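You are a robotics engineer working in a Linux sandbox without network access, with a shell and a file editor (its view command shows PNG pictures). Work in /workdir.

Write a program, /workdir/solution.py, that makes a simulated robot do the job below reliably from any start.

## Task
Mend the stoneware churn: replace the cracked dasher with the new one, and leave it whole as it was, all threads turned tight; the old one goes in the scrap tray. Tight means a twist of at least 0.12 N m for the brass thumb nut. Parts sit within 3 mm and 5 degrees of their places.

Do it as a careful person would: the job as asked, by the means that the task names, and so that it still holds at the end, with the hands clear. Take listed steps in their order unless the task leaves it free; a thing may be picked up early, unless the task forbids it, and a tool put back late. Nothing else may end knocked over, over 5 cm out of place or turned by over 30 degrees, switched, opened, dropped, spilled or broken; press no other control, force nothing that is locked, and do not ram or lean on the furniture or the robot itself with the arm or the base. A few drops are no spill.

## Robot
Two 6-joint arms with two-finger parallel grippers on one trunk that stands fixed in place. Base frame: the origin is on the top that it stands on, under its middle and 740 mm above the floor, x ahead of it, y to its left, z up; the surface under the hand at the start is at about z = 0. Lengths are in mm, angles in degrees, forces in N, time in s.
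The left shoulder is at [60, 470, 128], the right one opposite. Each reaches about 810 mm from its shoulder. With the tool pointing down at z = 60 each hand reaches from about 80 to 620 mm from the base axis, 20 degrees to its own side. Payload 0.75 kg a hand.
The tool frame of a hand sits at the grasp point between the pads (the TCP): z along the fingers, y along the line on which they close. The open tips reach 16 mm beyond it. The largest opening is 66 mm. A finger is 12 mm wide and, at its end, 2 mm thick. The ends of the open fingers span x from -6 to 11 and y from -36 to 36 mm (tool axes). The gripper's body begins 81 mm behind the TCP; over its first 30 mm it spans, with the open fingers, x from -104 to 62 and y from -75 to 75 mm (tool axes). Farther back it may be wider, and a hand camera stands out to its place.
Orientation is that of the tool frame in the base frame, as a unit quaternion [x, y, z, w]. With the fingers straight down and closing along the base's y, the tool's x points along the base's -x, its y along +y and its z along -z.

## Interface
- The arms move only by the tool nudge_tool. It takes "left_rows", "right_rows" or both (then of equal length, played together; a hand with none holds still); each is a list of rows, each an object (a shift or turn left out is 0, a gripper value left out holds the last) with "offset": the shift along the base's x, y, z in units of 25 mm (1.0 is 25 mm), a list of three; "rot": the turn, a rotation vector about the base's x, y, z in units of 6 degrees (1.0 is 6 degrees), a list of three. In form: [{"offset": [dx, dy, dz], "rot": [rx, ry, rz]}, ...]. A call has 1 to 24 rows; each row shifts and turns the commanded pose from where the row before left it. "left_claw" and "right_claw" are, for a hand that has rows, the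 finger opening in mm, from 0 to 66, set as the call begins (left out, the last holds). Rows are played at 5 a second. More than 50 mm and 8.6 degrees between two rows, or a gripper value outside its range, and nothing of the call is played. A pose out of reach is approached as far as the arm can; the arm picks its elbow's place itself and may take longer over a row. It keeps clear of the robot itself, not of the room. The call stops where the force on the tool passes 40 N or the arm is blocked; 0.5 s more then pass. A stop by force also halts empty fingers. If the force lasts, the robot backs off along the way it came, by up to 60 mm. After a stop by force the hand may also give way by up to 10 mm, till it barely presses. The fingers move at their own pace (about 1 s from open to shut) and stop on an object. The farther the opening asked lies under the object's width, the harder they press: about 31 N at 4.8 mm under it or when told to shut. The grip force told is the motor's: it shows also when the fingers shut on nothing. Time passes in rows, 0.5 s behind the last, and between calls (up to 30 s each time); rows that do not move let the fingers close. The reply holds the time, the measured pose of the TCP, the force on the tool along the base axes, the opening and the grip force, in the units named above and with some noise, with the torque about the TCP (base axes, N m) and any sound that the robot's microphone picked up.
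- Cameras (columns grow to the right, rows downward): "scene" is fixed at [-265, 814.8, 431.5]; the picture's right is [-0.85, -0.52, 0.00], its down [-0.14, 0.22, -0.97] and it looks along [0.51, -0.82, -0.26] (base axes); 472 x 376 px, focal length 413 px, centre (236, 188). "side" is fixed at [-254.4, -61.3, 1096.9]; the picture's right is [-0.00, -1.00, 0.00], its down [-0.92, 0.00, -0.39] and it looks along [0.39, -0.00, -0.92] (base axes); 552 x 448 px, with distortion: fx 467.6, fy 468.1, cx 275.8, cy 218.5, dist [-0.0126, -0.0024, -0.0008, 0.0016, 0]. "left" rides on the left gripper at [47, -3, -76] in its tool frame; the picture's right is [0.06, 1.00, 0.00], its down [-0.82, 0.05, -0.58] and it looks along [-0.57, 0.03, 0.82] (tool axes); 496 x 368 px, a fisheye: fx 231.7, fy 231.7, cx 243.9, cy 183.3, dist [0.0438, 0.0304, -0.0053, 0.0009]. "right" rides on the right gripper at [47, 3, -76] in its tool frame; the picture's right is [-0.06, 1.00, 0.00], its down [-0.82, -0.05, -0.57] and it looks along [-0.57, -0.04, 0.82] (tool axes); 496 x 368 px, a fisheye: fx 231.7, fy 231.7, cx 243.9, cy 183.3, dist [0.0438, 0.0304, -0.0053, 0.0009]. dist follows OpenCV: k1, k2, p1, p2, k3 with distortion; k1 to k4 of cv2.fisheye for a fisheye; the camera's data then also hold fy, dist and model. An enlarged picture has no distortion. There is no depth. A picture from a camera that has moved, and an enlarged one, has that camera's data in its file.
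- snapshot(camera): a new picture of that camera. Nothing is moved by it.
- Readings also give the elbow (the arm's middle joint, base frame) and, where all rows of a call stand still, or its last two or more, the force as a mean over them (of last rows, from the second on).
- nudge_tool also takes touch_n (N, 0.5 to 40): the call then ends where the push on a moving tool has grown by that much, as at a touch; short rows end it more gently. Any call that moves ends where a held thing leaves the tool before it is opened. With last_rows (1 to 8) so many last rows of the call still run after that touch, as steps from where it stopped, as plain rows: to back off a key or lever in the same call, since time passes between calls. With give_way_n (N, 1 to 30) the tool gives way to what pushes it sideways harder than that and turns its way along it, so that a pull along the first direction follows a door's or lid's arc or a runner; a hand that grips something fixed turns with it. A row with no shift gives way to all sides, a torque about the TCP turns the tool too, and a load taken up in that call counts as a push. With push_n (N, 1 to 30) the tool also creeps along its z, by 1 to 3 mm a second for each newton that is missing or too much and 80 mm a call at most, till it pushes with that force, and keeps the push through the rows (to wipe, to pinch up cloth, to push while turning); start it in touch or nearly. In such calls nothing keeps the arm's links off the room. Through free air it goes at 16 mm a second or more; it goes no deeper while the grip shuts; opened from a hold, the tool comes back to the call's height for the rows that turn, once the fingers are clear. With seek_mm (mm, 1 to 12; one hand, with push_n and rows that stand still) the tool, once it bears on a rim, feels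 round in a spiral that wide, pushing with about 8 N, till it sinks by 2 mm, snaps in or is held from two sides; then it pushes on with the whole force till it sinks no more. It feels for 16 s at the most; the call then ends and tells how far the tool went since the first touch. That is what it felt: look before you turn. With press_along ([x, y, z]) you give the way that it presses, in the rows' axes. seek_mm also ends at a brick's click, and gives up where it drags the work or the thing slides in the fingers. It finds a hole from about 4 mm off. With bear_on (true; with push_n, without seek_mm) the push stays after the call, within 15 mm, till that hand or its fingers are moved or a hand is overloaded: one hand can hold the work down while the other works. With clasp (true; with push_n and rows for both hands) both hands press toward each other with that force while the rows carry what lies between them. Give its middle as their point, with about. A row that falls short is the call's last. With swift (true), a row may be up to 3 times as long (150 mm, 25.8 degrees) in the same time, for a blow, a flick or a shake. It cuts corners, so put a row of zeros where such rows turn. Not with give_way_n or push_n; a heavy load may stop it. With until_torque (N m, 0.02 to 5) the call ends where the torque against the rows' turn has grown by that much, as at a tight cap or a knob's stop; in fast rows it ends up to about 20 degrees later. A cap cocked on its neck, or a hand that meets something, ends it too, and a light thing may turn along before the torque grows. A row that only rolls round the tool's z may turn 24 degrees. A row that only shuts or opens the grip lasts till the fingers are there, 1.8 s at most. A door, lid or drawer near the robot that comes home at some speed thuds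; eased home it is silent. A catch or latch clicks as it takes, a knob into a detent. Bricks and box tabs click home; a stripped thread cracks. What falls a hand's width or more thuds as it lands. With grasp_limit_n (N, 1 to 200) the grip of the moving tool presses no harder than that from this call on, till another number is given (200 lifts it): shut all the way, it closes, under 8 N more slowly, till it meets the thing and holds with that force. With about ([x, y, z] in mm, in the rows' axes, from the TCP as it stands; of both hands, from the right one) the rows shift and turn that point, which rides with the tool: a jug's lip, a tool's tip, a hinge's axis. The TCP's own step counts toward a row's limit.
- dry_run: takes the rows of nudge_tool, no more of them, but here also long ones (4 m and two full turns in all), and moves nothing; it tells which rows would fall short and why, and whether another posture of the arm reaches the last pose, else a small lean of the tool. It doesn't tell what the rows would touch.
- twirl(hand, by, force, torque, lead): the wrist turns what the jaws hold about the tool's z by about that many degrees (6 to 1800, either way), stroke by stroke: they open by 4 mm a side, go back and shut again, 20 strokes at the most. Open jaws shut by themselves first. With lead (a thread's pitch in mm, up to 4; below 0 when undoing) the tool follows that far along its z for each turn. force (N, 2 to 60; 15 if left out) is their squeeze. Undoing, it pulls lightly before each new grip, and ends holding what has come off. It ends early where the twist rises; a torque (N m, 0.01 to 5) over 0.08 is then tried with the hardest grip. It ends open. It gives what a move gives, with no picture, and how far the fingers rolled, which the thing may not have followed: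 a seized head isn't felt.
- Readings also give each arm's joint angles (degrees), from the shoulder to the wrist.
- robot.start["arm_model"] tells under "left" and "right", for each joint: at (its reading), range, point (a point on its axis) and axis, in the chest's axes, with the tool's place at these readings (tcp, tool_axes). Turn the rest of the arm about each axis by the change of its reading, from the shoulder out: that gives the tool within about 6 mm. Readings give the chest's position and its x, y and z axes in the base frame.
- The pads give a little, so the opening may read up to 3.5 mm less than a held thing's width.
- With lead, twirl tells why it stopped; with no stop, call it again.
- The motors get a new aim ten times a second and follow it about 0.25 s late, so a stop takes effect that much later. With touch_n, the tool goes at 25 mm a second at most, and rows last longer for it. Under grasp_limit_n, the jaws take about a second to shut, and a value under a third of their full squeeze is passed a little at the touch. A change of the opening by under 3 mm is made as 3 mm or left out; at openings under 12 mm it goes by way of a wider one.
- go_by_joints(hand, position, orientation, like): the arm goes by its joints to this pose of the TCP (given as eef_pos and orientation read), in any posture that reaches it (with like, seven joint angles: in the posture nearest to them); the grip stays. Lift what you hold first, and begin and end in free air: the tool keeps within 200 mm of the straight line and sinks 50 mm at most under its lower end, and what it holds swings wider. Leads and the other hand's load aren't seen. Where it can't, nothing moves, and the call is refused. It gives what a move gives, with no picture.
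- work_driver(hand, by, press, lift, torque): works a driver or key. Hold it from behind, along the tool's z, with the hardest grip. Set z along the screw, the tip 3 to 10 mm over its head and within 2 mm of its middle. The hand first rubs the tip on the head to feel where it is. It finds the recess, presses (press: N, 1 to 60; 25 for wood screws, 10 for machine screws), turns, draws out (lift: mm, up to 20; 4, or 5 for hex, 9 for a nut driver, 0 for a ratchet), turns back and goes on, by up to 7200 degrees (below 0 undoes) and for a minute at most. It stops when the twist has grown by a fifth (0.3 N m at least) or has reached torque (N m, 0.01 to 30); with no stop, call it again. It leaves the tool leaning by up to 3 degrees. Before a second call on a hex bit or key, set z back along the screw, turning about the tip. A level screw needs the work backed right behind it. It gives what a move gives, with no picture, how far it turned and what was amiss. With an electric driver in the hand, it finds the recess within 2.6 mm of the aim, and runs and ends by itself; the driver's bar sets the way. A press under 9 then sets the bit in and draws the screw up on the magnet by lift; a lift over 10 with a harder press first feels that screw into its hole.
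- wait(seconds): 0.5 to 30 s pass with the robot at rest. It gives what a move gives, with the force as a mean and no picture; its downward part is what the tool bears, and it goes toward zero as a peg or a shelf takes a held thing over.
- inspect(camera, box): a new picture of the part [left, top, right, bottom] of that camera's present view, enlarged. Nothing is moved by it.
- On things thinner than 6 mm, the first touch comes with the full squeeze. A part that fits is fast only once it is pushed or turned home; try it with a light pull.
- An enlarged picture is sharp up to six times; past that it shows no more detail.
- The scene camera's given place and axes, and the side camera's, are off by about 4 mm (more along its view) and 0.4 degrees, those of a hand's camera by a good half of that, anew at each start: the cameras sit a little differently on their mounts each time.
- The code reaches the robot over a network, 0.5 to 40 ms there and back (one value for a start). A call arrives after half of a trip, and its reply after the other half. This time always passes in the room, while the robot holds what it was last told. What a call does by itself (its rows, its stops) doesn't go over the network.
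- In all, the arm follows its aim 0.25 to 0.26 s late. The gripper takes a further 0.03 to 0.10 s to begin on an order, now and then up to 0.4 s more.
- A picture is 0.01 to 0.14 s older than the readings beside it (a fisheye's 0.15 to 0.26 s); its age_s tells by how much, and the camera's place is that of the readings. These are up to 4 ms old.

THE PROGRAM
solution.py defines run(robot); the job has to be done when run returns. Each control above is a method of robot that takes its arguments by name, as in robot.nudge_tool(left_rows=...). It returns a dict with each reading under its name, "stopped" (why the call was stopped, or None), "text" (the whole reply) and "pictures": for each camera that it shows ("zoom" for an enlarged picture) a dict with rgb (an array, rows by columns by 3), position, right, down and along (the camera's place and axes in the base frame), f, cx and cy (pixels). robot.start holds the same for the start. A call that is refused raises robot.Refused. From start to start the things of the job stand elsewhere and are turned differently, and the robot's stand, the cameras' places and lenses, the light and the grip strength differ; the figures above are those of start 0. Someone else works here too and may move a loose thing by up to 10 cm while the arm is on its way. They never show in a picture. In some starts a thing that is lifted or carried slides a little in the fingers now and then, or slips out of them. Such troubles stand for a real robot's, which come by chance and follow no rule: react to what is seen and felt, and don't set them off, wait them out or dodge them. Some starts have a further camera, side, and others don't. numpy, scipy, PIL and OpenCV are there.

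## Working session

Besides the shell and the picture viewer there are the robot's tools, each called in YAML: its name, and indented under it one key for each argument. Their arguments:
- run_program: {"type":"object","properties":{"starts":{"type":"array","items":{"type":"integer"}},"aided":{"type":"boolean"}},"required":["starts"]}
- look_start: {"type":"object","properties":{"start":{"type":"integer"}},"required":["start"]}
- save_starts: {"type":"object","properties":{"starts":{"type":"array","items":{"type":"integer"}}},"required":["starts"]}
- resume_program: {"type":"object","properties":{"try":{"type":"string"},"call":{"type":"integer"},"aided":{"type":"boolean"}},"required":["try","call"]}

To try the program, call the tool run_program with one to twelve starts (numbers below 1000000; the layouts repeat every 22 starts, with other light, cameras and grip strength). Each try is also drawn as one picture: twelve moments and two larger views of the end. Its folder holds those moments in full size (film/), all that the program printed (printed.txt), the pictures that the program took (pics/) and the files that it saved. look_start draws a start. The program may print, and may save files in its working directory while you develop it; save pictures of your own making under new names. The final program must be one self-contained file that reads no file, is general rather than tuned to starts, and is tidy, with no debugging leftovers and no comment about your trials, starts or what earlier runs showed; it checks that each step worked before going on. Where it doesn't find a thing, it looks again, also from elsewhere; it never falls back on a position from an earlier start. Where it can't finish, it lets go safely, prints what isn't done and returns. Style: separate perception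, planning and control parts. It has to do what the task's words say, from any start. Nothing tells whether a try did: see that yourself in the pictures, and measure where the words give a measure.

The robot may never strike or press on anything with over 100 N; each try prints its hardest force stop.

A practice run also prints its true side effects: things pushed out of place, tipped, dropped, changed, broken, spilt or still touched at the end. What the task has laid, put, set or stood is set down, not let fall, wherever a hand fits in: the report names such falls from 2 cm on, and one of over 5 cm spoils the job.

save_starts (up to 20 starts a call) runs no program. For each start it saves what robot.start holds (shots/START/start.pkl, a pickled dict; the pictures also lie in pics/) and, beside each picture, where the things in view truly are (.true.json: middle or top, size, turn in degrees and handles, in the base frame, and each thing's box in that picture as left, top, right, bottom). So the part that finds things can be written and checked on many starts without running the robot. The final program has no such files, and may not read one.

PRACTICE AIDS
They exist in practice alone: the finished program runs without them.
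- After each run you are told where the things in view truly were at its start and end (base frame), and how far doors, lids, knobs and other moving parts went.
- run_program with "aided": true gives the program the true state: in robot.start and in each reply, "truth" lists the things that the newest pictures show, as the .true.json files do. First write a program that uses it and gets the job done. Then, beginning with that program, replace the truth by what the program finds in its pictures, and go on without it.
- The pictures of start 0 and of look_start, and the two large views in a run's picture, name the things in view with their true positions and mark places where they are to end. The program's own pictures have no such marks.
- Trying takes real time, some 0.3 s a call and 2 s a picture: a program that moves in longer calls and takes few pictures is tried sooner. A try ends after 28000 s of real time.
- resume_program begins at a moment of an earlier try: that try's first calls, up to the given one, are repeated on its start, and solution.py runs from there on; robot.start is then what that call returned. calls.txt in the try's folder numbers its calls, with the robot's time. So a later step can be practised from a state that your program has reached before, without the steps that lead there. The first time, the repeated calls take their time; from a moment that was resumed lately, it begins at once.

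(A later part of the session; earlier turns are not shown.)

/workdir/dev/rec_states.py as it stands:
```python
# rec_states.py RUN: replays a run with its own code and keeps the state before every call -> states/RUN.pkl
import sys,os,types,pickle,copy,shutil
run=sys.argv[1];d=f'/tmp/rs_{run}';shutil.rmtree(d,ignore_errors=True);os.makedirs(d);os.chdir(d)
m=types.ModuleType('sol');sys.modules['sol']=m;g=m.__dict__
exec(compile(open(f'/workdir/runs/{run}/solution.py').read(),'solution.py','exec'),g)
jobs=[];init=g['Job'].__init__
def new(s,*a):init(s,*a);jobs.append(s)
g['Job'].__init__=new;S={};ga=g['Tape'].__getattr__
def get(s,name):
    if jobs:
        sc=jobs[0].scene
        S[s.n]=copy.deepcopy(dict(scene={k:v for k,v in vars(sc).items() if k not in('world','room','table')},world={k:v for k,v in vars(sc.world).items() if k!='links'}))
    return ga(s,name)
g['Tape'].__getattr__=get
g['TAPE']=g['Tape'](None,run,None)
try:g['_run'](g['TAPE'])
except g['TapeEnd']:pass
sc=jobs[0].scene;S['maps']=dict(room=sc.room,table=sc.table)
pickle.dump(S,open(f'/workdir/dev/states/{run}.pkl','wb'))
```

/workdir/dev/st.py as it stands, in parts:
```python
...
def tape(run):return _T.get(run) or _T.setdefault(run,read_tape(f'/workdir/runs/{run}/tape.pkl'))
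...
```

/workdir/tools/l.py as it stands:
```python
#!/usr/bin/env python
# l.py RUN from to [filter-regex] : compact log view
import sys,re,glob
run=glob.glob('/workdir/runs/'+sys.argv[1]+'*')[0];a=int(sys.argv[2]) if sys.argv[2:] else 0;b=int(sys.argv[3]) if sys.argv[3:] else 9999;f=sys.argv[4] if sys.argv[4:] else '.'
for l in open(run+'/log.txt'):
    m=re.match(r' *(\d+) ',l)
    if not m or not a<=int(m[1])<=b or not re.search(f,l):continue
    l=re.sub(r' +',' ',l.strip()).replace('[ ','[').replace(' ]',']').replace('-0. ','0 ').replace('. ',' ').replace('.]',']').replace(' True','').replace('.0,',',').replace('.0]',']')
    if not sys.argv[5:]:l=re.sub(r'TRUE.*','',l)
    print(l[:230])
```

run_program:
  starts: [24,27]
  aided: true

```text
start 24: the program ran to its end; ended at 857 s after 930 calls; force stops 0; side effects: none; picture: runs/024_start24/film.png
truly, at the start (base frame, mm): stoneware churn middle [184.0, 65.0, 77.0], turned -19.0 degrees; new dasher middle [31.0, -269.0, 56.0], turned -153.0 degrees; wooden churn lid middle [184.0, 65.0, 114.0], turned -19.0 degrees; red churn crank middle [209.0, 56.0, 149.0], turned -19.0 degrees; brass thumb nut middle [184.0, 65.0, 148.0], turned -19.0 degrees; crock scrap top [246.0, -313.0, 4.0], turned -87.0 degrees; leaflet middle [489.0, 125.0, 133.0], turned -78.0 degrees; scrap tray middle [246.0, -313.0, 18.0], turned -87.0 degrees
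truly, at the end (base frame, mm): stoneware churn middle [187.0, 67.0, 77.0], turned -17.0 degrees; new dasher middle [188.0, 67.0, 86.0], turned 155.0 degrees; wooden churn lid middle [244.0, 265.0, 14.0], turned 43.0 degrees; red churn crank middle [390.0, 455.0, 21.0], turned 14.0 degrees; brass thumb nut middle [46.0, 171.0, 6.0], turned 36.0 degrees; cracked dasher middle [252.0, -314.0, 60.0], turned -58.0 degrees; crock scrap top [246.0, -313.0, 4.0], turned -87.0 degrees; scrap tray middle [246.0, -313.0, 18.0], turned -87.0 degrees; leaflet middle [489.0, 125.0, 133.0], turned -78.0 degrees
Setback: the hand can't bring the new dasher to its place.
Setback: the hand was stopped.
Setback: the lid didn't go down to its seat.
Setback: the lid didn't go down to its seat.
Setback: the lid didn't go down to its seat.
Setback: the lid didn't go down to its seat.
Setback: the lid didn't go down to its seat.
Setback: the lid didn't go down to its seat.
Not done: bring the lid to the churn; put the crank back as it was; put the nut on and tighten it; look the churn over.

start 27: the program ran to its end; ended at 952 s after 968 calls; force stops 0; side effects: none; picture: runs/024_start27/film.png
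truly, at the start (base frame, mm): stoneware churn middle [258.0, 7.0, 77.0], turned -111.0 degrees; new dasher middle [59.0, -173.0, 56.0], turned 128.0 degrees; wooden churn lid middle [258.0, 7.0, 114.0], turned -111.0 degrees; red churn crank middle [249.0, -18.0, 149.0], turned -111.0 degrees; brass thumb nut middle [258.0, 7.0, 148.0], turned -111.0 degrees; crock scrap top [274.0, -250.0, 4.0], turned -108.0 degrees; scrap tray middle [274.0, -250.0, 18.0], turned -108.0 degrees; leaflet middle [497.0, 127.0, 133.0], turned -90.0 degrees
truly, at the end (base frame, mm): stoneware churn middle [248.0, 27.0, 77.0], turned -112.0 degrees; new dasher middle [248.0, 27.0, 86.0], turned 66.0 degrees; wooden churn lid middle [248.0, 28.0, 114.0], turned -113.0 degrees; red churn crank middle [238.0, 3.0, 149.0], turned -114.0 degrees; brass thumb nut middle [248.0, 27.0, 148.0], turned 83.0 degrees; cracked dasher middle [277.0, -252.0, 60.0], turned -122.0 degrees; crock scrap top [274.0, -250.0, 4.0], turned -108.0 degrees; scrap tray middle [274.0, -250.0, 18.0], turned -108.0 degrees; leaflet middle [497.0, 127.0, 133.0], turned -90.0 degrees
Setback: the hand can't bring the new dasher to its place.
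Setback: the fingers don't hold the nut.
Setback: the crank doesn't show where it should.
The churn is mended.
```

```bash
cd /workdir/dev; grep -h "X trial\|X slip\| ! " /workdir/runs/024_start24/log.txt | sed 's/  */ /g' | cut -c1-130; echo; grep -h "X trial\|X slip\| ! " /workdir/runs/024_start27/log.txt | sed 's/  */ /g' | cut -c1-130
```

```text
 197 X slip [ 0.1 1.7 -7.1 1.6 -0.4 2.9]
 205 X trial new dasher [1. 0.2] True calls 200 205 5 gap 102.4
 214 X slip [-0.4 0.4 0.1 0.3 0.3 0. ]
 231 X trial new dasher [0.1 1. ] True calls 221 231 10 gap 100.8
 239 X slip [ 0.4 0.1 -0. 0.1 -0.3 0.1]
 249 X trial new dasher [-0.9 0.4] True calls 245 249 4 gap 104.9
 259 X slip [ 0.3 1.6 0.2 1.1 -0.2 0.1]
 276 X trial new dasher [-0.7 -0.7] True calls 266 276 10 gap 104.8
 285 X slip [ 0.7 2.6 -0. 1.8 -0.5 0.3]
 299 X trial new dasher [ 0.5 -0.9] True calls 287 299 12 gap 104.8
 305 ! fit_on Trouble("the hand can't bring the new dasher to its place")
 305 ! bring Trouble("the hand can't bring the new dasher to its place")
 310 ! withdraw Trouble('the hand was stopped')
 310 ! recover Trouble('the hand was stopped')
 391 X slip [ 0. 0. 0.1 -0. -0. 0. ]
 440 X trial lid [2.5 0.4] False calls 393 440 47 gap 39.8
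 446 X slip [-0.1 0.4 0.7 0.9 0.2 0. ]
 463 X trial lid [-2.5 -0.4] True calls 449 463 14 gap 21.3
 557 ! fit_on Trouble("the lid didn't go down to its seat")
 557 ! bring Trouble("the lid didn't go down to its seat")
 643 ! fit_on Trouble("the lid didn't go down to its seat")
 643 ! bring Trouble("the lid didn't go down to its seat")
 716 ! fit_on Trouble("the lid didn't go down to its seat")
 716 ! bring Trouble("the lid didn't go down to its seat")
 786 ! fit_on Trouble("the lid didn't go down to its seat")
 786 ! bring Trouble("the lid didn't go down to its seat")
 845 ! fit_on Trouble("the lid didn't go down to its seat")
 845 ! bring Trouble("the lid didn't go down to its seat")
 913 ! fit_on Trouble("the lid didn't go down to its seat")
 913 ! bring Trouble("the lid didn't go down to its seat")

 200 X slip [-0.1 0. -0.1 0. 0. -0. ]
 216 X trial new dasher [1. 0.2] True calls 206 216 10 gap 102.3
 224 X slip [ 0.6 0.2 -0.1 0.3 -0.3 -14.6]
 235 X trial new dasher [0.1 1. ] True calls 226 235 9 gap 104.4
 243 X slip [ 0.3 -0.5 -0.1 -0.3 -0.2 -0. ]
 251 X trial new dasher [-0.9 0.4] True calls 245 251 6 gap 105.5
 261 X slip [ 0.4 -0.9 0.1 -0.7 -0.3 -0. ]
 278 X trial new dasher [-0.7 -0.7] True calls 266 278 12 gap 103.8
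 286 X slip [ 2.8 -1.1 0. -0.8 -2.1 -0.2]
 302 X trial new dasher [ 0.5 -0.9] True calls 289 302 13 gap 103.6
 308 ! fit_on Trouble("the hand can't bring the new dasher to its place")
 308 ! bring Trouble("the hand can't bring the new dasher to its place")
 397 X slip [-0. -0. -0. 0. 0. -0.]
 412 X trial lid [2.5 0.4] True calls 399 412 13 gap 22.2
 423 X slip [ 0.4 0.5 0.1 1. -0.9 -0. ]
 489 X trial lid [-2.5 -0.4] True calls 426 489 63 gap 17.5
 547 X slip [-0. -0. 0.2 -0.1 0. -0.1]
 571 X trial crank [1. 0.2] True calls 551 571 20 gap 2.5
 579 X slip [ 0.8 -0.1 0.8 -0.7 -6. -0.5]
 598 X trial crank [0.1 1. ] True calls 589 598 9 gap 0.9
 606 X slip [ 0.8 0.1 0.2 1. -5.6 -0.3]
 615 X trial crank [-0.9 0.4] True calls 613 615 2 gap 0.1
 625 X slip [ 0.1 -0.1 -0.2 -0.5 -0. 0.1]
 644 X trial crank [-0.7 -0.7] True calls 633 644 11 gap 2.4
 650 X slip [-0. 0. -0. 0.2 0.2 -0. ]
 659 X trial crank [ 0.5 -0.9] True calls 655 659 4 gap 2.7
 748 X slip [-0. 0. 0. 0.1 0.2 0. ]
 753 X trial nut [1.4 0.2] True calls 750 753 3 gap 3.0
 757 X slip [-0.1 -0. -0.1 -0.1 0.1 0. ]
 771 X trial nut [0.2 1.4] True calls 765 771 6 gap 2.2
 776 X slip [ 0.1 0.1 0.1 0.4 -0. -0. ]
 792 X trial nut [-1.3 0.6] True calls 782 792 10 gap 2.6
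 799 X slip [-1. -0.1 0.3 -0.3 4.8 -0. ]
 819 X trial nut [-1. -1.] True calls 806 819 13 gap 3.2
 823 X slip [-0.1 -0. 0.1 -0.3 0.2 0. ]
 832 X trial nut [ 0.7 -1.2] True calls 831 832 1 gap 2.0
 914 ! regrip_nut Trouble("the fingers don't hold the nut")
 914 ! tighten_nut Trouble("the fingers don't hold the nut")
 943 ! look_over Trouble("the crank doesn't show where it should")
```

```bash
cd /workdir/dev; export OMP_NUM_THREADS=1 OPENBLAS_NUM_THREADS=1; (python rec_states.py 024_start24 >/dev/null 2>&1 &) ; (python rec_states.py 024_start27 >/dev/null 2>&1 &) ; python /workdir/tools/l.py 024_start24 384 418 . 1| cut -c1-190
```

```text
384  l s21.8 <[243.4 270.5 85.6]|132 t0.8> [-1 -1 -8] gap 14.5 [-0.3 -0.5] lag 0.0 push -1
385  l pause <[243.5 270.4 86.1]|132 t0.8> F [0 0 -10] Tz 0.01 op 45.2
386 # measure lid m 0.96 s 0.74 <[242.3 271.8 51.3]|12 t0.2> d [0.5 0.4 0.4 -0.1 -0.2 -0] off <[1.6 -0.4 34.8]|120 t0.6> TRUE(385) [247, 271] z[51, 80] yaw 14.0 tilt 0
386 > regard left churn <[183.5 66 211.9]|103 t0.6>
387  l travel <[348.1 103.8 207.6]|103 t1.1> F [-10 12 -8] Tz 0.04 op 45.2
388 # observe churn m 0.91 s 0.65 <[182.1 68.2 0.1]|-17 t0.0> d [-0.2 0.2 0 0 0 0.3] TRUE(387) [187, 67] z[0, 153] yaw -17.0 tilt 0
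388 < regard sight
389 # measure new dasher m 0.85 s 0.90 <[182.5 68.2 30.1]|-17 t0.1> d [-0.3 0 0 -0.1 -0.1 -0.3] off <[0.3 0 30]|0 t0.1> TRUE(387) [187, 67] z[30, 141] yaw 163.0 tilt 0
390  l travel <[183.1 66.4 197.9]|103 t1.0> F [5 -14 2] Tz -0.05 op 45.2
391 # measure lid m 0.93 s 0.74 <[182.6 68.4 163.2]|-18 t0.4> d [0 0 0.1 0 0 0] off <[1.6 -0.4 34.7]|120 t0.7> TRUE(390) [189, 69] z[162, 192] yaw -16.0 tilt 1
391 X slip [0 0 0.1 0 0 0]
392 # observe churn False m 0.00 s 0.00 <[182.1 68.2 0.1]|-17 t0.0> d [0 0 0 0 0 0] TRUE(390) [187, 67] z[0, 153] yaw -17.0 tilt 0
393  l s5.0 <[185.5 67 192.3]|103 t1.4> [5 -13 4] gap 0.5 [-0.4 -0.3] lag 0.0 push -2
394  l s3.0 <[185.7 66.9 189.7]|103 t1.5> [5 -13 3] gap 32.8 [-0.6 -0.2] lag 0.3 push -3
395  l s3.0 <[184.3 66.9 185.2]|103 t1.1> [3 -10 0] gap 28.3 [1 -0.1] lag 0.0 push -5
396  l s3.0 <[185.9 67.2 182.8]|103 t1.5> [4 -11 2] gap 25.9 [-0.9 -0.3] lag 0.6 push -4
397  l s3.0 <[185.7 66.9 178.8]|103 t1.5> [3 -11 2] gap 22.0 [-0.8 0] lag 0.0 push -3
398  l s3.0 <[184.9 66.8 176.3]|103 t1.1> [4 -11 2] gap 19.5 [0.3 0.3] lag 0.5 push -3
399  l s3.0 <[184.8 66.7 175.8]|103 t1.1> [4 -12 7] gap 19.0 [0.4 0.6] lag 3.0 push 1
400  l s3.0 <[185 66.9 175.7]|103 t1.2> [0 -6 4] gap 18.9 [0.2 0.7] lag 5.9 push -1
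401  l s-1.2 <[185.8 67.9 176]|103 t1.2> [-2 4 -2] gap 19.1 [-0.7 -0.4] lag 0.0 push -8 aim [-2.4 0]
402  l s0.8 <[185.7 68.4 175.8]|103 t0.8> [5 -11 8] gap 19.0 [-0.4 -0.9] lag 0.6 push 2 aim [2.2 -1]
403  l s0.8 <[186.5 67.2 175.7]|103 t1.2> [2 -6 11] gap 18.9 [-1.3 0.4] lag 1.3 push 6 aim [-1.6 1.9]
404  l s0.8 <[185.5 68.9 175.6]|103 t0.9> [5 -13 9] gap 18.8 [-0.2 -1.4] lag 2.0 push 3 aim [0.7 -2.5]
405  l s0.8 <[186 67.9 175.7]|103 t1.7> [3 -7 11] gap 18.8 [-0.7 0.2] lag 2.9 push 5 aim [0.5 2.6]
406  l s0.8 <[186.2 69.1 175.5]|103 t1.6> [1 -4 8] gap 18.7 [-1.2 -1.3] lag 3.6 push 3 aim [-1.5 -2.2]
407  l s0.8 <[184.3 68 175.2]|103 t1.4> [2 -2 8] gap 18.3 [1.2 0] lag 4.0 push 2 aim [2.4 1.4]
408  l s0.8 <[185.1 67.5 175.6]|102 t1.8> [2 -6 14] gap 18.7 [-0.1 0.5] lag 5.2 push 9 aim [-2.8 -0.2]
409  l s-1.2 <[183.5 69 175.7]|103 t1.2> [-2 8 -4] gap 18.8 [1.8 -1.3] lag 0.0 push -10 aim [2.7 -1]
410  l s0.8 <[187.7 66.9 175.7]|103 t1.9> [-4 12 -1] gap 18.8 [-2.9 0.9] lag 0.8 push -7 aim [-2.1 2.1]
411  l s0.8 <[186.1 69.6 175.4]|103 t1.0> [-1 -1 3] gap 18.5 [-0.9 -2.1] lag 1.3 push -2 aim [1 -2.8]
412  l s0.8 <[185.8 67.2 175.3]|103 t1.1> [-2 6 8] gap 18.4 [-0.3 0.7] lag 2.0 push 2 aim [0.3 3]
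413  l s0.8 <[186.1 68.9 175.2]|103 t0.9> [-1 1 6] gap 18.4 [-0.8 -1.4] lag 2.7 push 0 aim [-1.6 -2.7]
414  l s0.8 <[185.4 68.2 175.2]|103 t0.9> [1 3 8] gap 18.3 [0.2 -0.5] lag 3.5 push 3 aim [2.6 1.8]
415  l s0.8 <[186.1 67.3 175.2]|103 t1.3> [0 -2 17] gap 18.4 [-0.7 0.6] lag 4.3 push 12 aim [-3.2 -0.6]
416  l s-1.2 <[183.9 68.9 175.5]|103 t0.3> [-2 10 -3] gap 18.7 [1.8 -1.5] lag 0.0 push -8 aim [3.2 -0.9]
417  l s0.8 <[185.9 66.7 175.2]|103 t1.0> [-1 1 12] gap 18.4 [-0.5 1] lag 0.5 push 7 aim [-2.6 2.2]
418  l s0.8 <[185 68.7 175.2]|103 t0.6> [2 -6 9] gap 18.3 [0.5 -1.3] lag 1.3 push 3 aim [1.4 -3.1]
```

```bash
cd /workdir/dev; python /workdir/tools/l.py 024_start24 469 520 . 1| cut -c1-170
```

```text
469  l s5.0 <[180.4 66.3 171.4]|103 t0.6> [0 -1 -9] gap 29.7 [0.2 -0.2] lag 6.7 push -0
470  l s5.0 <[180.7 66.5 175.8]|103 t0.5> [-1 0 -9] gap 25.3 [0 -0.4] lag 7.3 push 0
471  l s5.0 <[180.7 66 180.9]|102 t0.4> [-1 0 -8] gap 20.2 [0 0.1] lag 0.0 push -1
472  l s5.0 <[181 66.1 186.7]|103 t0.3> [-1 0 -8] gap 14.5 [-0.4 0] lag 0.0 push -1
473  l s5.0 <[181.2 66.3 191.5]|103 t0.3> [0 0 -8] gap 9.6 [-0.5 -0.2] lag 0.0 push -1
473 > fit_on left lid
473 > regard left churn <[183.1 66.6 211.1]|103 t0.5>
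474  l travel <[348 103.6 207.9]|103 t0.2> F [-10 12 -8] Tz 0.04 op 45.2
475 # observe churn m 0.96 s 0.65 <[182.2 68.2 0.1]|-17 t0.0> d [0 0 0 0 0 -0] TRUE(474) [187, 67] z[0, 153] yaw -17.0 tilt 0
475 < regard sight
476 # measure new dasher m 0.89 s 0.89 <[182.2 68.7 30.1]|-19 t0.1> d [-0.5 0.4 0 0 0 -1.9] off <[-0.2 0.5 30]|-2 t0.1> TRUE(474) [187, 67] z[30, 141] yaw 161.0 tilt 0
477  l travel <[183.1 67.1 198.3]|103 t0.6> F [4 -12 0] Tz 0.02 op 44.8
478 # measure lid m 0.91 s 0.74 <[182.9 68.4 162.7]|-17 t1.2> d [0.3 -0.4 -1.6 -0.8 -0.7 -0] off <[1.6 -0.2 35.6]|120 t0.7> TRUE(477) [189, 69] z[161, 193] yaw -8.0 tilt 
479 # observe churn False m 0.00 s 0.00 <[182.2 68.2 0.1]|-17 t0.0> d [0 0 0 0 0 0] TRUE(477) [187, 67] z[0, 153] yaw -17.0 tilt 0
480  l s5.0 <[182.3 67.3 192.8]|103 t0.4> [1 -1 3] gap 0.1 [0.4 0.2] lag 0.0 push -3
481  l s3.0 <[182.5 66.7 187.6]|103 t0.4> [-1 -2 4] gap 31.9 [0.4 0.4] lag 0.0 push -2
482  l s3.0 <[183.2 66.7 183.8]|103 t0.7> [0 -1 2] gap 28.2 [-0.5 0.3] lag 0.0 push -3
483  l s3.0 <[183 67.6 179.5]|103 t0.9> [1 -3 3] gap 23.8 [-0.2 -0.8] lag 0.0 push -2
484  l s3.0 <[183.3 66.5 177.2]|103 t0.4> [1 -2 4] gap 21.5 [-0.4 0.6] lag 0.7 push -2
485  l s3.0 <[183.3 65.6 176.4]|103 t0.2> [1 -6 13] gap 20.7 [-0.5 1.7] lag 2.9 push 8
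486  l s0.8 <[183.6 66.5 176.1]|103 t0.6> [2 -10 14] gap 20.4 [-0.9 0.5] lag 3.4 push 8 aim [-2.4 0]
487  l s0.8 <[182.7 67.6 176]|103 t0.7> [3 -8 9] gap 20.3 [0.2 -0.7] lag 4.1 push 4 aim [2.2 -1]
488  l s-1.2 <[184.7 66.8 176.4]|103 t0.7> [-4 11 0] gap 20.7 [-2.1 0.2] lag 0.0 push -6 aim [-1.6 1.9]
489  l s0.8 <[182.5 69.8 175.9]|103 t1.3> [-2 7 -1] gap 20.2 [0.5 -3.2] lag 0.4 push -6 aim [0.7 -2.5]
490  l s0.8 <[182.6 64.5 175.3]|103 t0.1> [1 -1 4] gap 19.6 [0.3 2.9] lag 0.5 push -2 aim [0.5 2.6]
491  l s0.8 <[182.8 67.2 174.2]|103 t0.7> [0 -5 3] gap 18.5 [0.2 -0.3] lag 0.2 push -3 aim [-1.5 -2.2]
492  l s3.0 <[182.8 67.6 171.2]|103 t0.9> [-1 -1 3] gap 15.5 [-0.1 -0.8] lag 0.0 push -2
493  l s3.0 <[183 66.5 168.5]|103 t0.8> [0 -2 3] gap 12.8 [-0.2 0.3] lag 0.0 push -2
494  l s3.0 <[182.6 67.2 165]|103 t0.8> [1 -2 4] gap 9.3 [0.2 -0.3] lag 0.0 push -2
495  l s3.0 <[182.9 66.3 164.1]|103 t0.6> [0 -4 8] gap 8.4 [-0.2 0.8] lag 2.1 push 2
496  l s3.0 <[183.1 65.4 163.8]|103 t0.1> [3 -8 16] gap 8.1 [-0.3 1.9] lag 4.8 push 11
497  l s-1.2 <[183 67.1 163.9]|103 t0.5> [-5 9 -6] gap 8.2 [-0.1 -0.1] lag 0.0 push -12 aim [-2.4 0]
498  l s0.8 <[182.3 66.9 163.8]|103 t0.6> [0 -5 4] gap 8.1 [0.8 0] lag 0.7 push -2 aim [2.2 -1]
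499  l s0.8 <[182.6 66 163.6]|103 t0.3> [0 -6 14] gap 7.9 [0.3 1.1] lag 1.3 push 8 aim [-1.6 1.9]
500  l s0.8 <[182.3 67.4 163.6]|103 t0.8> [1 -6 5] gap 8.0 [0.5 -0.5] lag 2.2 push -0 aim [0.7 -2.5]
501  l s0.8 <[182.2 66.3 163.5]|103 t0.2> [1 -6 17] gap 7.9 [0.7 0.9] lag 2.8 push 11 aim [0.5 2.6]
502  l s0.8 <[182 67.4 163.4]|103 t0.4> [-1 -6 12] gap 7.7 [0.7 -0.2] lag 3.5 push 6 aim [-1.5 -2.2]
503  l s0.8 <[181.8 66.1 163.4]|103 t0.1> [1 -4 17] gap 7.7 [1.1 1.3] lag 4.3 push 12 aim [2.4 1.4]
504  l s-1.2 <[182.6 66.4 163.6]|103 t0.3> [-5 7 1] gap 7.9 [0.2 0.9] lag 0.0 push -4 aim [-2.8 -0.2]
505  l s0.8 <[182 67.5 163.7]|103 t0.3> [2 -6 8] gap 8.0 [0.9 -0.4] lag 0.9 push 2 aim [2.7 -1]
506  l s0.8 <[182.4 66.5 163.5]|103 t0.1> [-1 -2 15] gap 7.8 [0.5 0.9] lag 1.5 push 9 aim [-2.1 2.1]
507  l s0.8 <[182.2 67.5 163.5]|103 t0.3> [2 -11 10] gap 7.8 [0.6 -0.3] lag 2.3 push 5 aim [1 -2.8]
508  l s0.8 <[182.2 66.4 163.3]|103 t0.0> [0 -2 14] gap 7.6 [0.8 0.9] lag 2.9 push 9 aim [0.3 3]
509  l s0.8 <[181.7 67.8 163]|103 t0.4> [1 -9 12] gap 7.3 [1 -0.6] lag 3.5 push 7 aim [-1.6 -2.7]
510  l s0.8 <[181.8 66.6 163.3]|103 t0.1> [0 -4 15] gap 7.6 [1.2 0.8] lag 4.5 push 9 aim [2.6 1.8]
511  l s-1.2 <[182.2 67.4 163.5]|103 t0.4> [-6 9 0] gap 7.8 [0.5 -0.2] lag 0.0 push -5 aim [-3.2 -0.6]
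512  l s0.8 <[181.7 67.8 163.3]|103 t0.4> [1 -4 7] gap 7.6 [1.4 -0.6] lag 0.6 push 2 aim [3.2 -0.9]
513  l s0.8 <[182.5 66.3 163]|103 t0.1> [-2 -2 18] gap 7.3 [0.3 1.1] lag 1.1 push 12 aim [-2.6 2.2]
514  l s0.8 <[182.3 67.9 163.1]|103 t0.4> [-1 -5 9] gap 7.4 [0.6 -0.8] lag 2.0 push 3 aim [1.4 -3.1]
515  l s0.8 <[182.4 66.3 162.9]|103 t0.0> [-1 3 12] gap 7.2 [0.5 1] lag 2.6 push 7 aim [0 3.5]
516  l s0.8 <[182.1 67.9 163.1]|103 t0.4> [2 -10 15] gap 7.4 [0.9 -0.8] lag 3.5 push 10 aim [-1.5 -3.2]
517  l s0.8 <[181.4 67.1 162.6]|103 t0.5> [3 -6 20] gap 6.9 [1.7 0.5] lag 3.9 push 15 aim [2.8 2.3]
518  l s0.8 <[181.9 66.8 162.7]|103 t0.5> [-1 0 19] gap 7.0 [0.9 0.8] lag 0.9 push 14 aim [-2.4 0]
519  l s0.8 <[181.4 67.8 162.9]|103 t0.3> [0 0 11] gap 7.2 [1.7 -0.3] lag 1.9 push 5 aim [2.2 -1]
520  l s0.8 <[181.9 66.9 162.8]|103 t0.5> [-2 1 21] gap 7.1 [0.9 0.7] lag 2.6 push 15 aim [-1.6 1.9]
```

```bash
cd /workdir/dev; export OMP_NUM_THREADS=1 OPENBLAS_NUM_THREADS=1; cat > t_churn.py <<'E'
import sys;from st import *
for run in sys.argv[1:]:
    p=None;o=[]
    for n,(name,kw,r) in enumerate(tape(run)):
        for t in r.get('truth') or []:
            if t['name']=='stoneware churn':
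                c=np.array(t['centre'][:2]+[t['yaw']])
                if p is None or np.abs(c-p).max()>1.5:o.append('%d:%s'%(n,c.astype(int).tolist()));p=c
    print(run,*o)
E
python t_churn.py 024_start24 024_start27; python /workdir/tools/l.py 024_start27 420 490 | cut -c1-130
```

```text
024_start24 0:[184, 65, -19] 55:[186, 66, -18]
024_start27 0:[258, 7, -111] 621:[252, 17, -106] 874:[252, 19, -107] 886:[252, 22, -110] 895:[250, 24, -111] 905:[248, 26, -113]
420  l s5.0 <[255.8 8.4 190.4]|113 t9.9> [-4 7 -7] gap 13.1 [0.1 -0.4] lag 1.5 push -2
421  l s5.0 <[255.6 8.7 195.8]|113 t9.8> [-4 8 -7] gap 7.7 [0.3 -0.7] lag 0.0 push -2
422  l travel <[253 8.9 203.2]|113 t9.5> F [-3 10 -7] Tz -0.03 op 43.9
423 # measure lid m 0.94 s 0.65 <[253.2 8.6 166.8]|-112 t1.1> d [0.4 0.5 0.1 1 -0.9 -0] off <[5.7 -0.1 36]|-135 t8.3> 
423 X slip [0.4 0.5 0.1 1 -0.9 -0]
424 # observe churn False m 0.00 s 0.00 <[254.4 7.9 -0.1]|-112 t0.2> d [0 0 0 0 0 0] 
425  l s5.0 <[250.8 7.7 197.6]|113 t9.0> [0 0 2] gap 4.2 [0.4 -0.3] lag 0.0 push -3
426  l s3.7 <[250.7 7.1 192.7]|113 t8.8> [0 -1 3] gap -0.7 [0.5 0.1] lag 0.0 push -2
427  l s3.0 <[251.2 6.8 189]|113 t8.7> [2 -2 3] gap 30.6 [0 0.4] lag 0.0 push -3
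428  l s3.0 <[251.1 7.1 182.2]|113 t8.6> [1 -2 2] gap 23.8 [0 0.1] lag 0.0 push -3
429  l s3.0 <[251.2 7.7 176.2]|113 t8.5> [3 -4 5] gap 17.9 [-0.1 -0.7] lag 0.0 push -1
430  l s3.0 <[251.6 6.9 176.3]|113 t9.1> [3 -6 14] gap 17.9 [-0.7 0.5] lag 3.0 push 9
431  l s0.8 <[251.5 6.6 176.2]|113 t9.2> [2 -6 13] gap 17.8 [-0.8 0.7] lag 3.8 push 7 aim [-2.4 0]
432  l s0.8 <[250.8 7.7 176]|113 t8.8> [0 2 5] gap 17.7 [0.1 -0.5] lag 4.4 push -0 aim [2.2 -1]
433  l s-1.2 <[252.4 5.7 176.3]|113 t9.6> [-4 10 -2] gap 17.9 [-1.9 1.7] lag 0.0 push -8 aim [-1.6 1.9]
434  l s0.8 <[249.7 8.7 176.2]|113 t8.3> [-4 12 -6] gap 17.8 [1.3 -1.8] lag 0.7 push -11 aim [0.7 -2.5]
435  l s0.8 <[250.6 5.5 176.1]|113 t9.2> [2 -2 9] gap 17.7 [0.3 2] lag 1.4 push 4 aim [0.5 2.6]
436  l s0.8 <[250.7 6.3 175.8]|113 t8.9> [2 -7 8] gap 17.5 [0 0.9] lag 1.9 push 2 aim [-1.5 -2.2]
437  l s0.8 <[250.2 6.7 175.7]|113 t9.0> [7 -14 14] gap 17.4 [0.4 0.5] lag 2.6 push 9 aim [2.4 1.4]
438  l s0.8 <[251.3 7.1 175.8]|113 t9.2> [0 1 6] gap 17.5 [-1.1 -0.1] lag 3.5 push 0 aim [-2.8 -0.2]
439  l s0.8 <[250.9 7.5 175.7]|113 t9.0> [2 -4 7] gap 17.4 [-0.6 -0.5] lag 4.2 push 2 aim [2.7 -1]
440  l s-1.2 <[252.3 5.8 175.5]|113 t9.4> [-6 12 -3] gap 17.1 [-2.2 1.4] lag 0.0 push -9 aim [-2.1 2.1]
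441  l s0.8 <[252.1 6.6 175.5]|113 t9.1> [1 -2 3] gap 17.1 [-1.8 0.4] lag 0.8 push -2 aim [1 -2.8]
442  l s0.8 <[252.4 5.2 175.6]|113 t9.5> [0 -2 11] gap 17.3 [-1.9 2.2] lag 1.7 push 6 aim [0.3 3]
443  l s0.8 <[252.2 6.7 175.5]|113 t9.1> [3 -12 10] gap 17.1 [-1.8 0.3] lag 2.4 push 4 aim [-1.6 -2.7]
444  l s0.8 <[251.5 7.6 175.6]|113 t8.9> [6 -14 14] gap 17.2 [-0.8 -0.5] lag 3.3 push 9 aim [2.6 1.8]
445  l s0.8 <[251.9 7.2 175.5]|113 t9.1> [1 -2 7] gap 17.1 [-1.5 -0.1] lag 4.0 push 1 aim [-3.2 -0.6]
446  l s0.8 <[251.3 7.7 175.5]|113 t9.0> [7 -12 13] gap 17.2 [-0.6 -0.5] lag 4.8 push 8 aim [3.2 -0.9]
447  l s-1.2 <[253.1 5.8 175.7]|113 t9.7> [-4 8 -2] gap 17.3 [-2.8 1.7] lag 0.0 push -8 aim [-2.6 2.2]
448  l s0.8 <[251.1 8.8 174.9]|113 t8.6> [-2 8 -3] gap 16.5 [-0.3 -1.8] lag 0.0 push -9 aim [1.4 -3.1]
449  l s3.0 <[251.6 7.7 172.1]|113 t8.8> [2 0 4] gap 13.8 [-0.8 -0.6] lag 0.0 push -2
450  l s3.0 <[251.7 7.9 169.1]|113 t8.8> [1 -1 5] gap 10.7 [-0.7 -0.8] lag 0.0 push -0
451  l s3.0 <[252 7.6 165.4]|113 t8.9> [3 0 4] gap 7.0 [-0.9 -0.3] lag 0.0 push -1
452  l s3.0 <[252 7.2 163.8]|113 t9.0> [4 -5 13] gap 5.4 [-1 0.1] lag 1.4 push 8
453  l s0.8 <[252.4 6.8 163.5]|113 t9.2> [2 0 6] gap 5.1 [-1.7 0.6] lag 1.9 push 0 aim [-2.4 0]
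454  l s0.8 <[252 7.5 163.3]|113 t9.0> [6 -9 11] gap 5.0 [-1.2 -0.3] lag 2.5 push 6 aim [2.2 -1]
455  l s0.8 <[252.4 6.5 163.4]|113 t9.5> [5 -5 16] gap 5.1 [-1.6 1.1] lag 3.5 push 11 aim [-1.6 1.9]
456  l s0.8 <[252 7.6 163.2]|113 t9.2> [6 -6 9] gap 4.8 [-1.2 -0.2] lag 4.0 push 4 aim [0.7 -2.5]
457  l s0.8 <[252.2 7.1 163.2]|113 t9.3> [3 2 12] gap 4.9 [-1.2 0.4] lag 4.9 push 7 aim [0.5 2.6]
458  l s-1.2 <[251.8 8.1 163.2]|113 t9.0> [-2 10 -4] gap 4.8 [-0.9 -0.9] lag 0.0 push -10 aim [-1.5 -2.2]
459  l s0.8 <[252.1 7.2 163.1]|113 t9.1> [5 -4 15] gap 4.7 [-1.2 0.1] lag 0.7 push 9 aim [2.4 1.4]
460  l s0.8 <[252.5 6.8 163.2]|113 t9.3> [1 -1 11] gap 4.9 [-1.9 0.5] lag 1.6 push 6 aim [-2.8 -0.2]
461  l s0.8 <[251.8 7.8 163.1]|113 t9.1> [6 -9 12] gap 4.7 [-1 -0.5] lag 2.3 push 6 aim [2.7 -1]
462  l s0.8 <[252.5 7 163.2]|113 t9.6> [4 -3 18] gap 4.9 [-1.8 0.6] lag 3.2 push 12 aim [-2.1 2.1]
463  l s0.8 <[252 8.1 163.1]|113 t9.3> [4 -5 10] gap 4.7 [-1.2 -0.7] lag 3.9 push 5 aim [1 -2.8]
464  l s0.8 <[252.1 7.6 163.2]|113 t9.5> [2 4 13] gap 4.9 [-1.2 0] lag 4.8 push 8 aim [0.3 3]
465  l s-1.2 <[252.1 8.2 163.2]|113 t9.0> [-2 7 -3] gap 4.8 [-1.2 -0.9] lag 0.0 push -9 aim [-1.6 -2.7]
466  l s0.8 <[252.1 7.2 163.4]|113 t9.3> [5 -4 16] gap 5.1 [-1.2 0.3] lag 1.0 push 11 aim [2.6 1.8]
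467  l s0.8 <[252.4 6.9 163.3]|113 t9.3> [4 -5 14] gap 4.9 [-1.8 0.5] lag 1.7 push 9 aim [-3.2 -0.6]
468  l s0.8 <[251.9 7.7 163.2]|113 t9.2> [7 -12 15] gap 4.8 [-1.1 -0.3] lag 2.4 push 9 aim [3.2 -0.9]
469  l s0.8 <[252.6 7 163.3]|113 t9.4> [1 1 12] gap 4.9 [-2 0.5] lag 3.3 push 6 aim [-2.6 2.2]
470  l s0.8 <[251.8 8.7 162.9]|113 t9.1> [7 -9 12] gap 4.6 [-1.1 -1.4] lag 3.7 push 6 aim [1.4 -3.1]
471  l s0.8 <[252.1 8 162.7]|113 t9.6> [4 0 17] gap 4.3 [-1.4 -0.4] lag 4.3 push 12 aim [0 3.5]
472  l s-1.2 <[251.9 9.3 162.5]|113 t9.2> [-3 7 0] gap 4.1 [-1.4 -2.1] lag 0.0 push -6 aim [-1.5 -3.2]
473  l s3.0 <[252 7.9 162.6]|113 t9.4> [-4 16 4] gap 4.3 [-1.5 -0.5] lag 3.2 push -2
474  l s3.0 <[252.1 7.8 162.6]|113 t9.4> [-4 16 6] gap 4.3 [-1.6 -0.4] lag 6.2 push 1
475  l s-1.2 <[252.3 7.4 162.5]|113 t9.3> [-3 9 9] gap 4.1 [-2 -0.2] lag 0.0 push 4 aim [-2.4 0]
476  l s0.8 <[252.4 7.5 162.5]|113 t9.2> [1 1 10] gap 4.1 [-2 -0.3] lag 0.8 push 5 aim [2.2 -1]
477  l s0.8 <[252.8 7.3 162.5]|113 t9.5> [2 -1 19] gap 4.2 [-2.5 0.1] lag 1.7 push 13 aim [-1.6 1.9]
478  l s0.8 <[252.5 8.3 162.5]|113 t9.2> [3 -1 14] gap 4.1 [-1.7 -1] lag 2.4 push 8 aim [0.7 -2.5]
479  l s0.8 <[253.2 7.6 162.7]|113 t9.4> [2 4 17] gap 4.3 [-2.4 -0.1] lag 3.4 push 12 aim [0.5 2.6]
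480  l s0.8 <[252.6 8.2 162.6]|113 t9.2> [3 1 14] gap 4.2 [-1.7 -0.8] lag 4.1 push 9 aim [-1.5 -2.2]
481  l s-1.2 <[252.5 8.1 162.8]|113 t8.9> [0 12 3] gap 4.4 [-1.5 -0.8] lag 0.0 push -2 aim [2.4 1.4]
482  l s0.8 <[252.5 7.6 162.5]|113 t9.1> [0 5 10] gap 4.2 [-1.8 -0.4] lag 0.6 push 5 aim [-2.8 -0.2]
483  l s0.8 <[252.2 8.5 162.3]|113 t8.8> [2 4 8] gap 4.0 [-1.4 -1.4] lag 1.2 push 3 aim [2.7 -1]
484  l s0.8 <[252.7 7.5 162.4]|113 t9.1> [2 5 18] gap 4.0 [-1.9 -0.2] lag 2.0 push 12 aim [-2.1 2.1]
485  l s0.8 <[251.6 9.2 162.1]|113 t8.6> [6 -2 11] gap 3.8 [-0.6 -2.2] lag 2.6 push 6 aim [1 -2.8]
486  l s0.8 <[252.4 8.5 162.1]|113 t9.0> [3 4 21] gap 3.7 [-1.5 -1.2] lag 3.3 push 15 aim [0.3 3]
487  l s0.8 <[252.4 8.6 161.9]|113 t8.9> [5 -6 18] gap 3.6 [-1.7 -1.5] lag 4.0 push 12 aim [-1.6 -2.7]
488  l s0.8 <[252.2 8.4 161.9]|113 t9.0> [5 0 22] gap 3.6 [-1.5 -1.2] lag 4.8 push 17 aim [2.6 1.8]
489  l s-1.2 <[253.7 6.9 153.8]|113 t8.4> [-2 9 2] gap -4.5 [-3.2 -0.3] lag 0.0 push -3 aim [-3.2 -0.6]
489 X trial lid [-2.5 -0.4] calls 426 489 63 gap 17.5
490  l relax <[253.6 6.8 153.7]|112 t8.5> F [-2 3 -3] Tz 0.02 op 43.9
```

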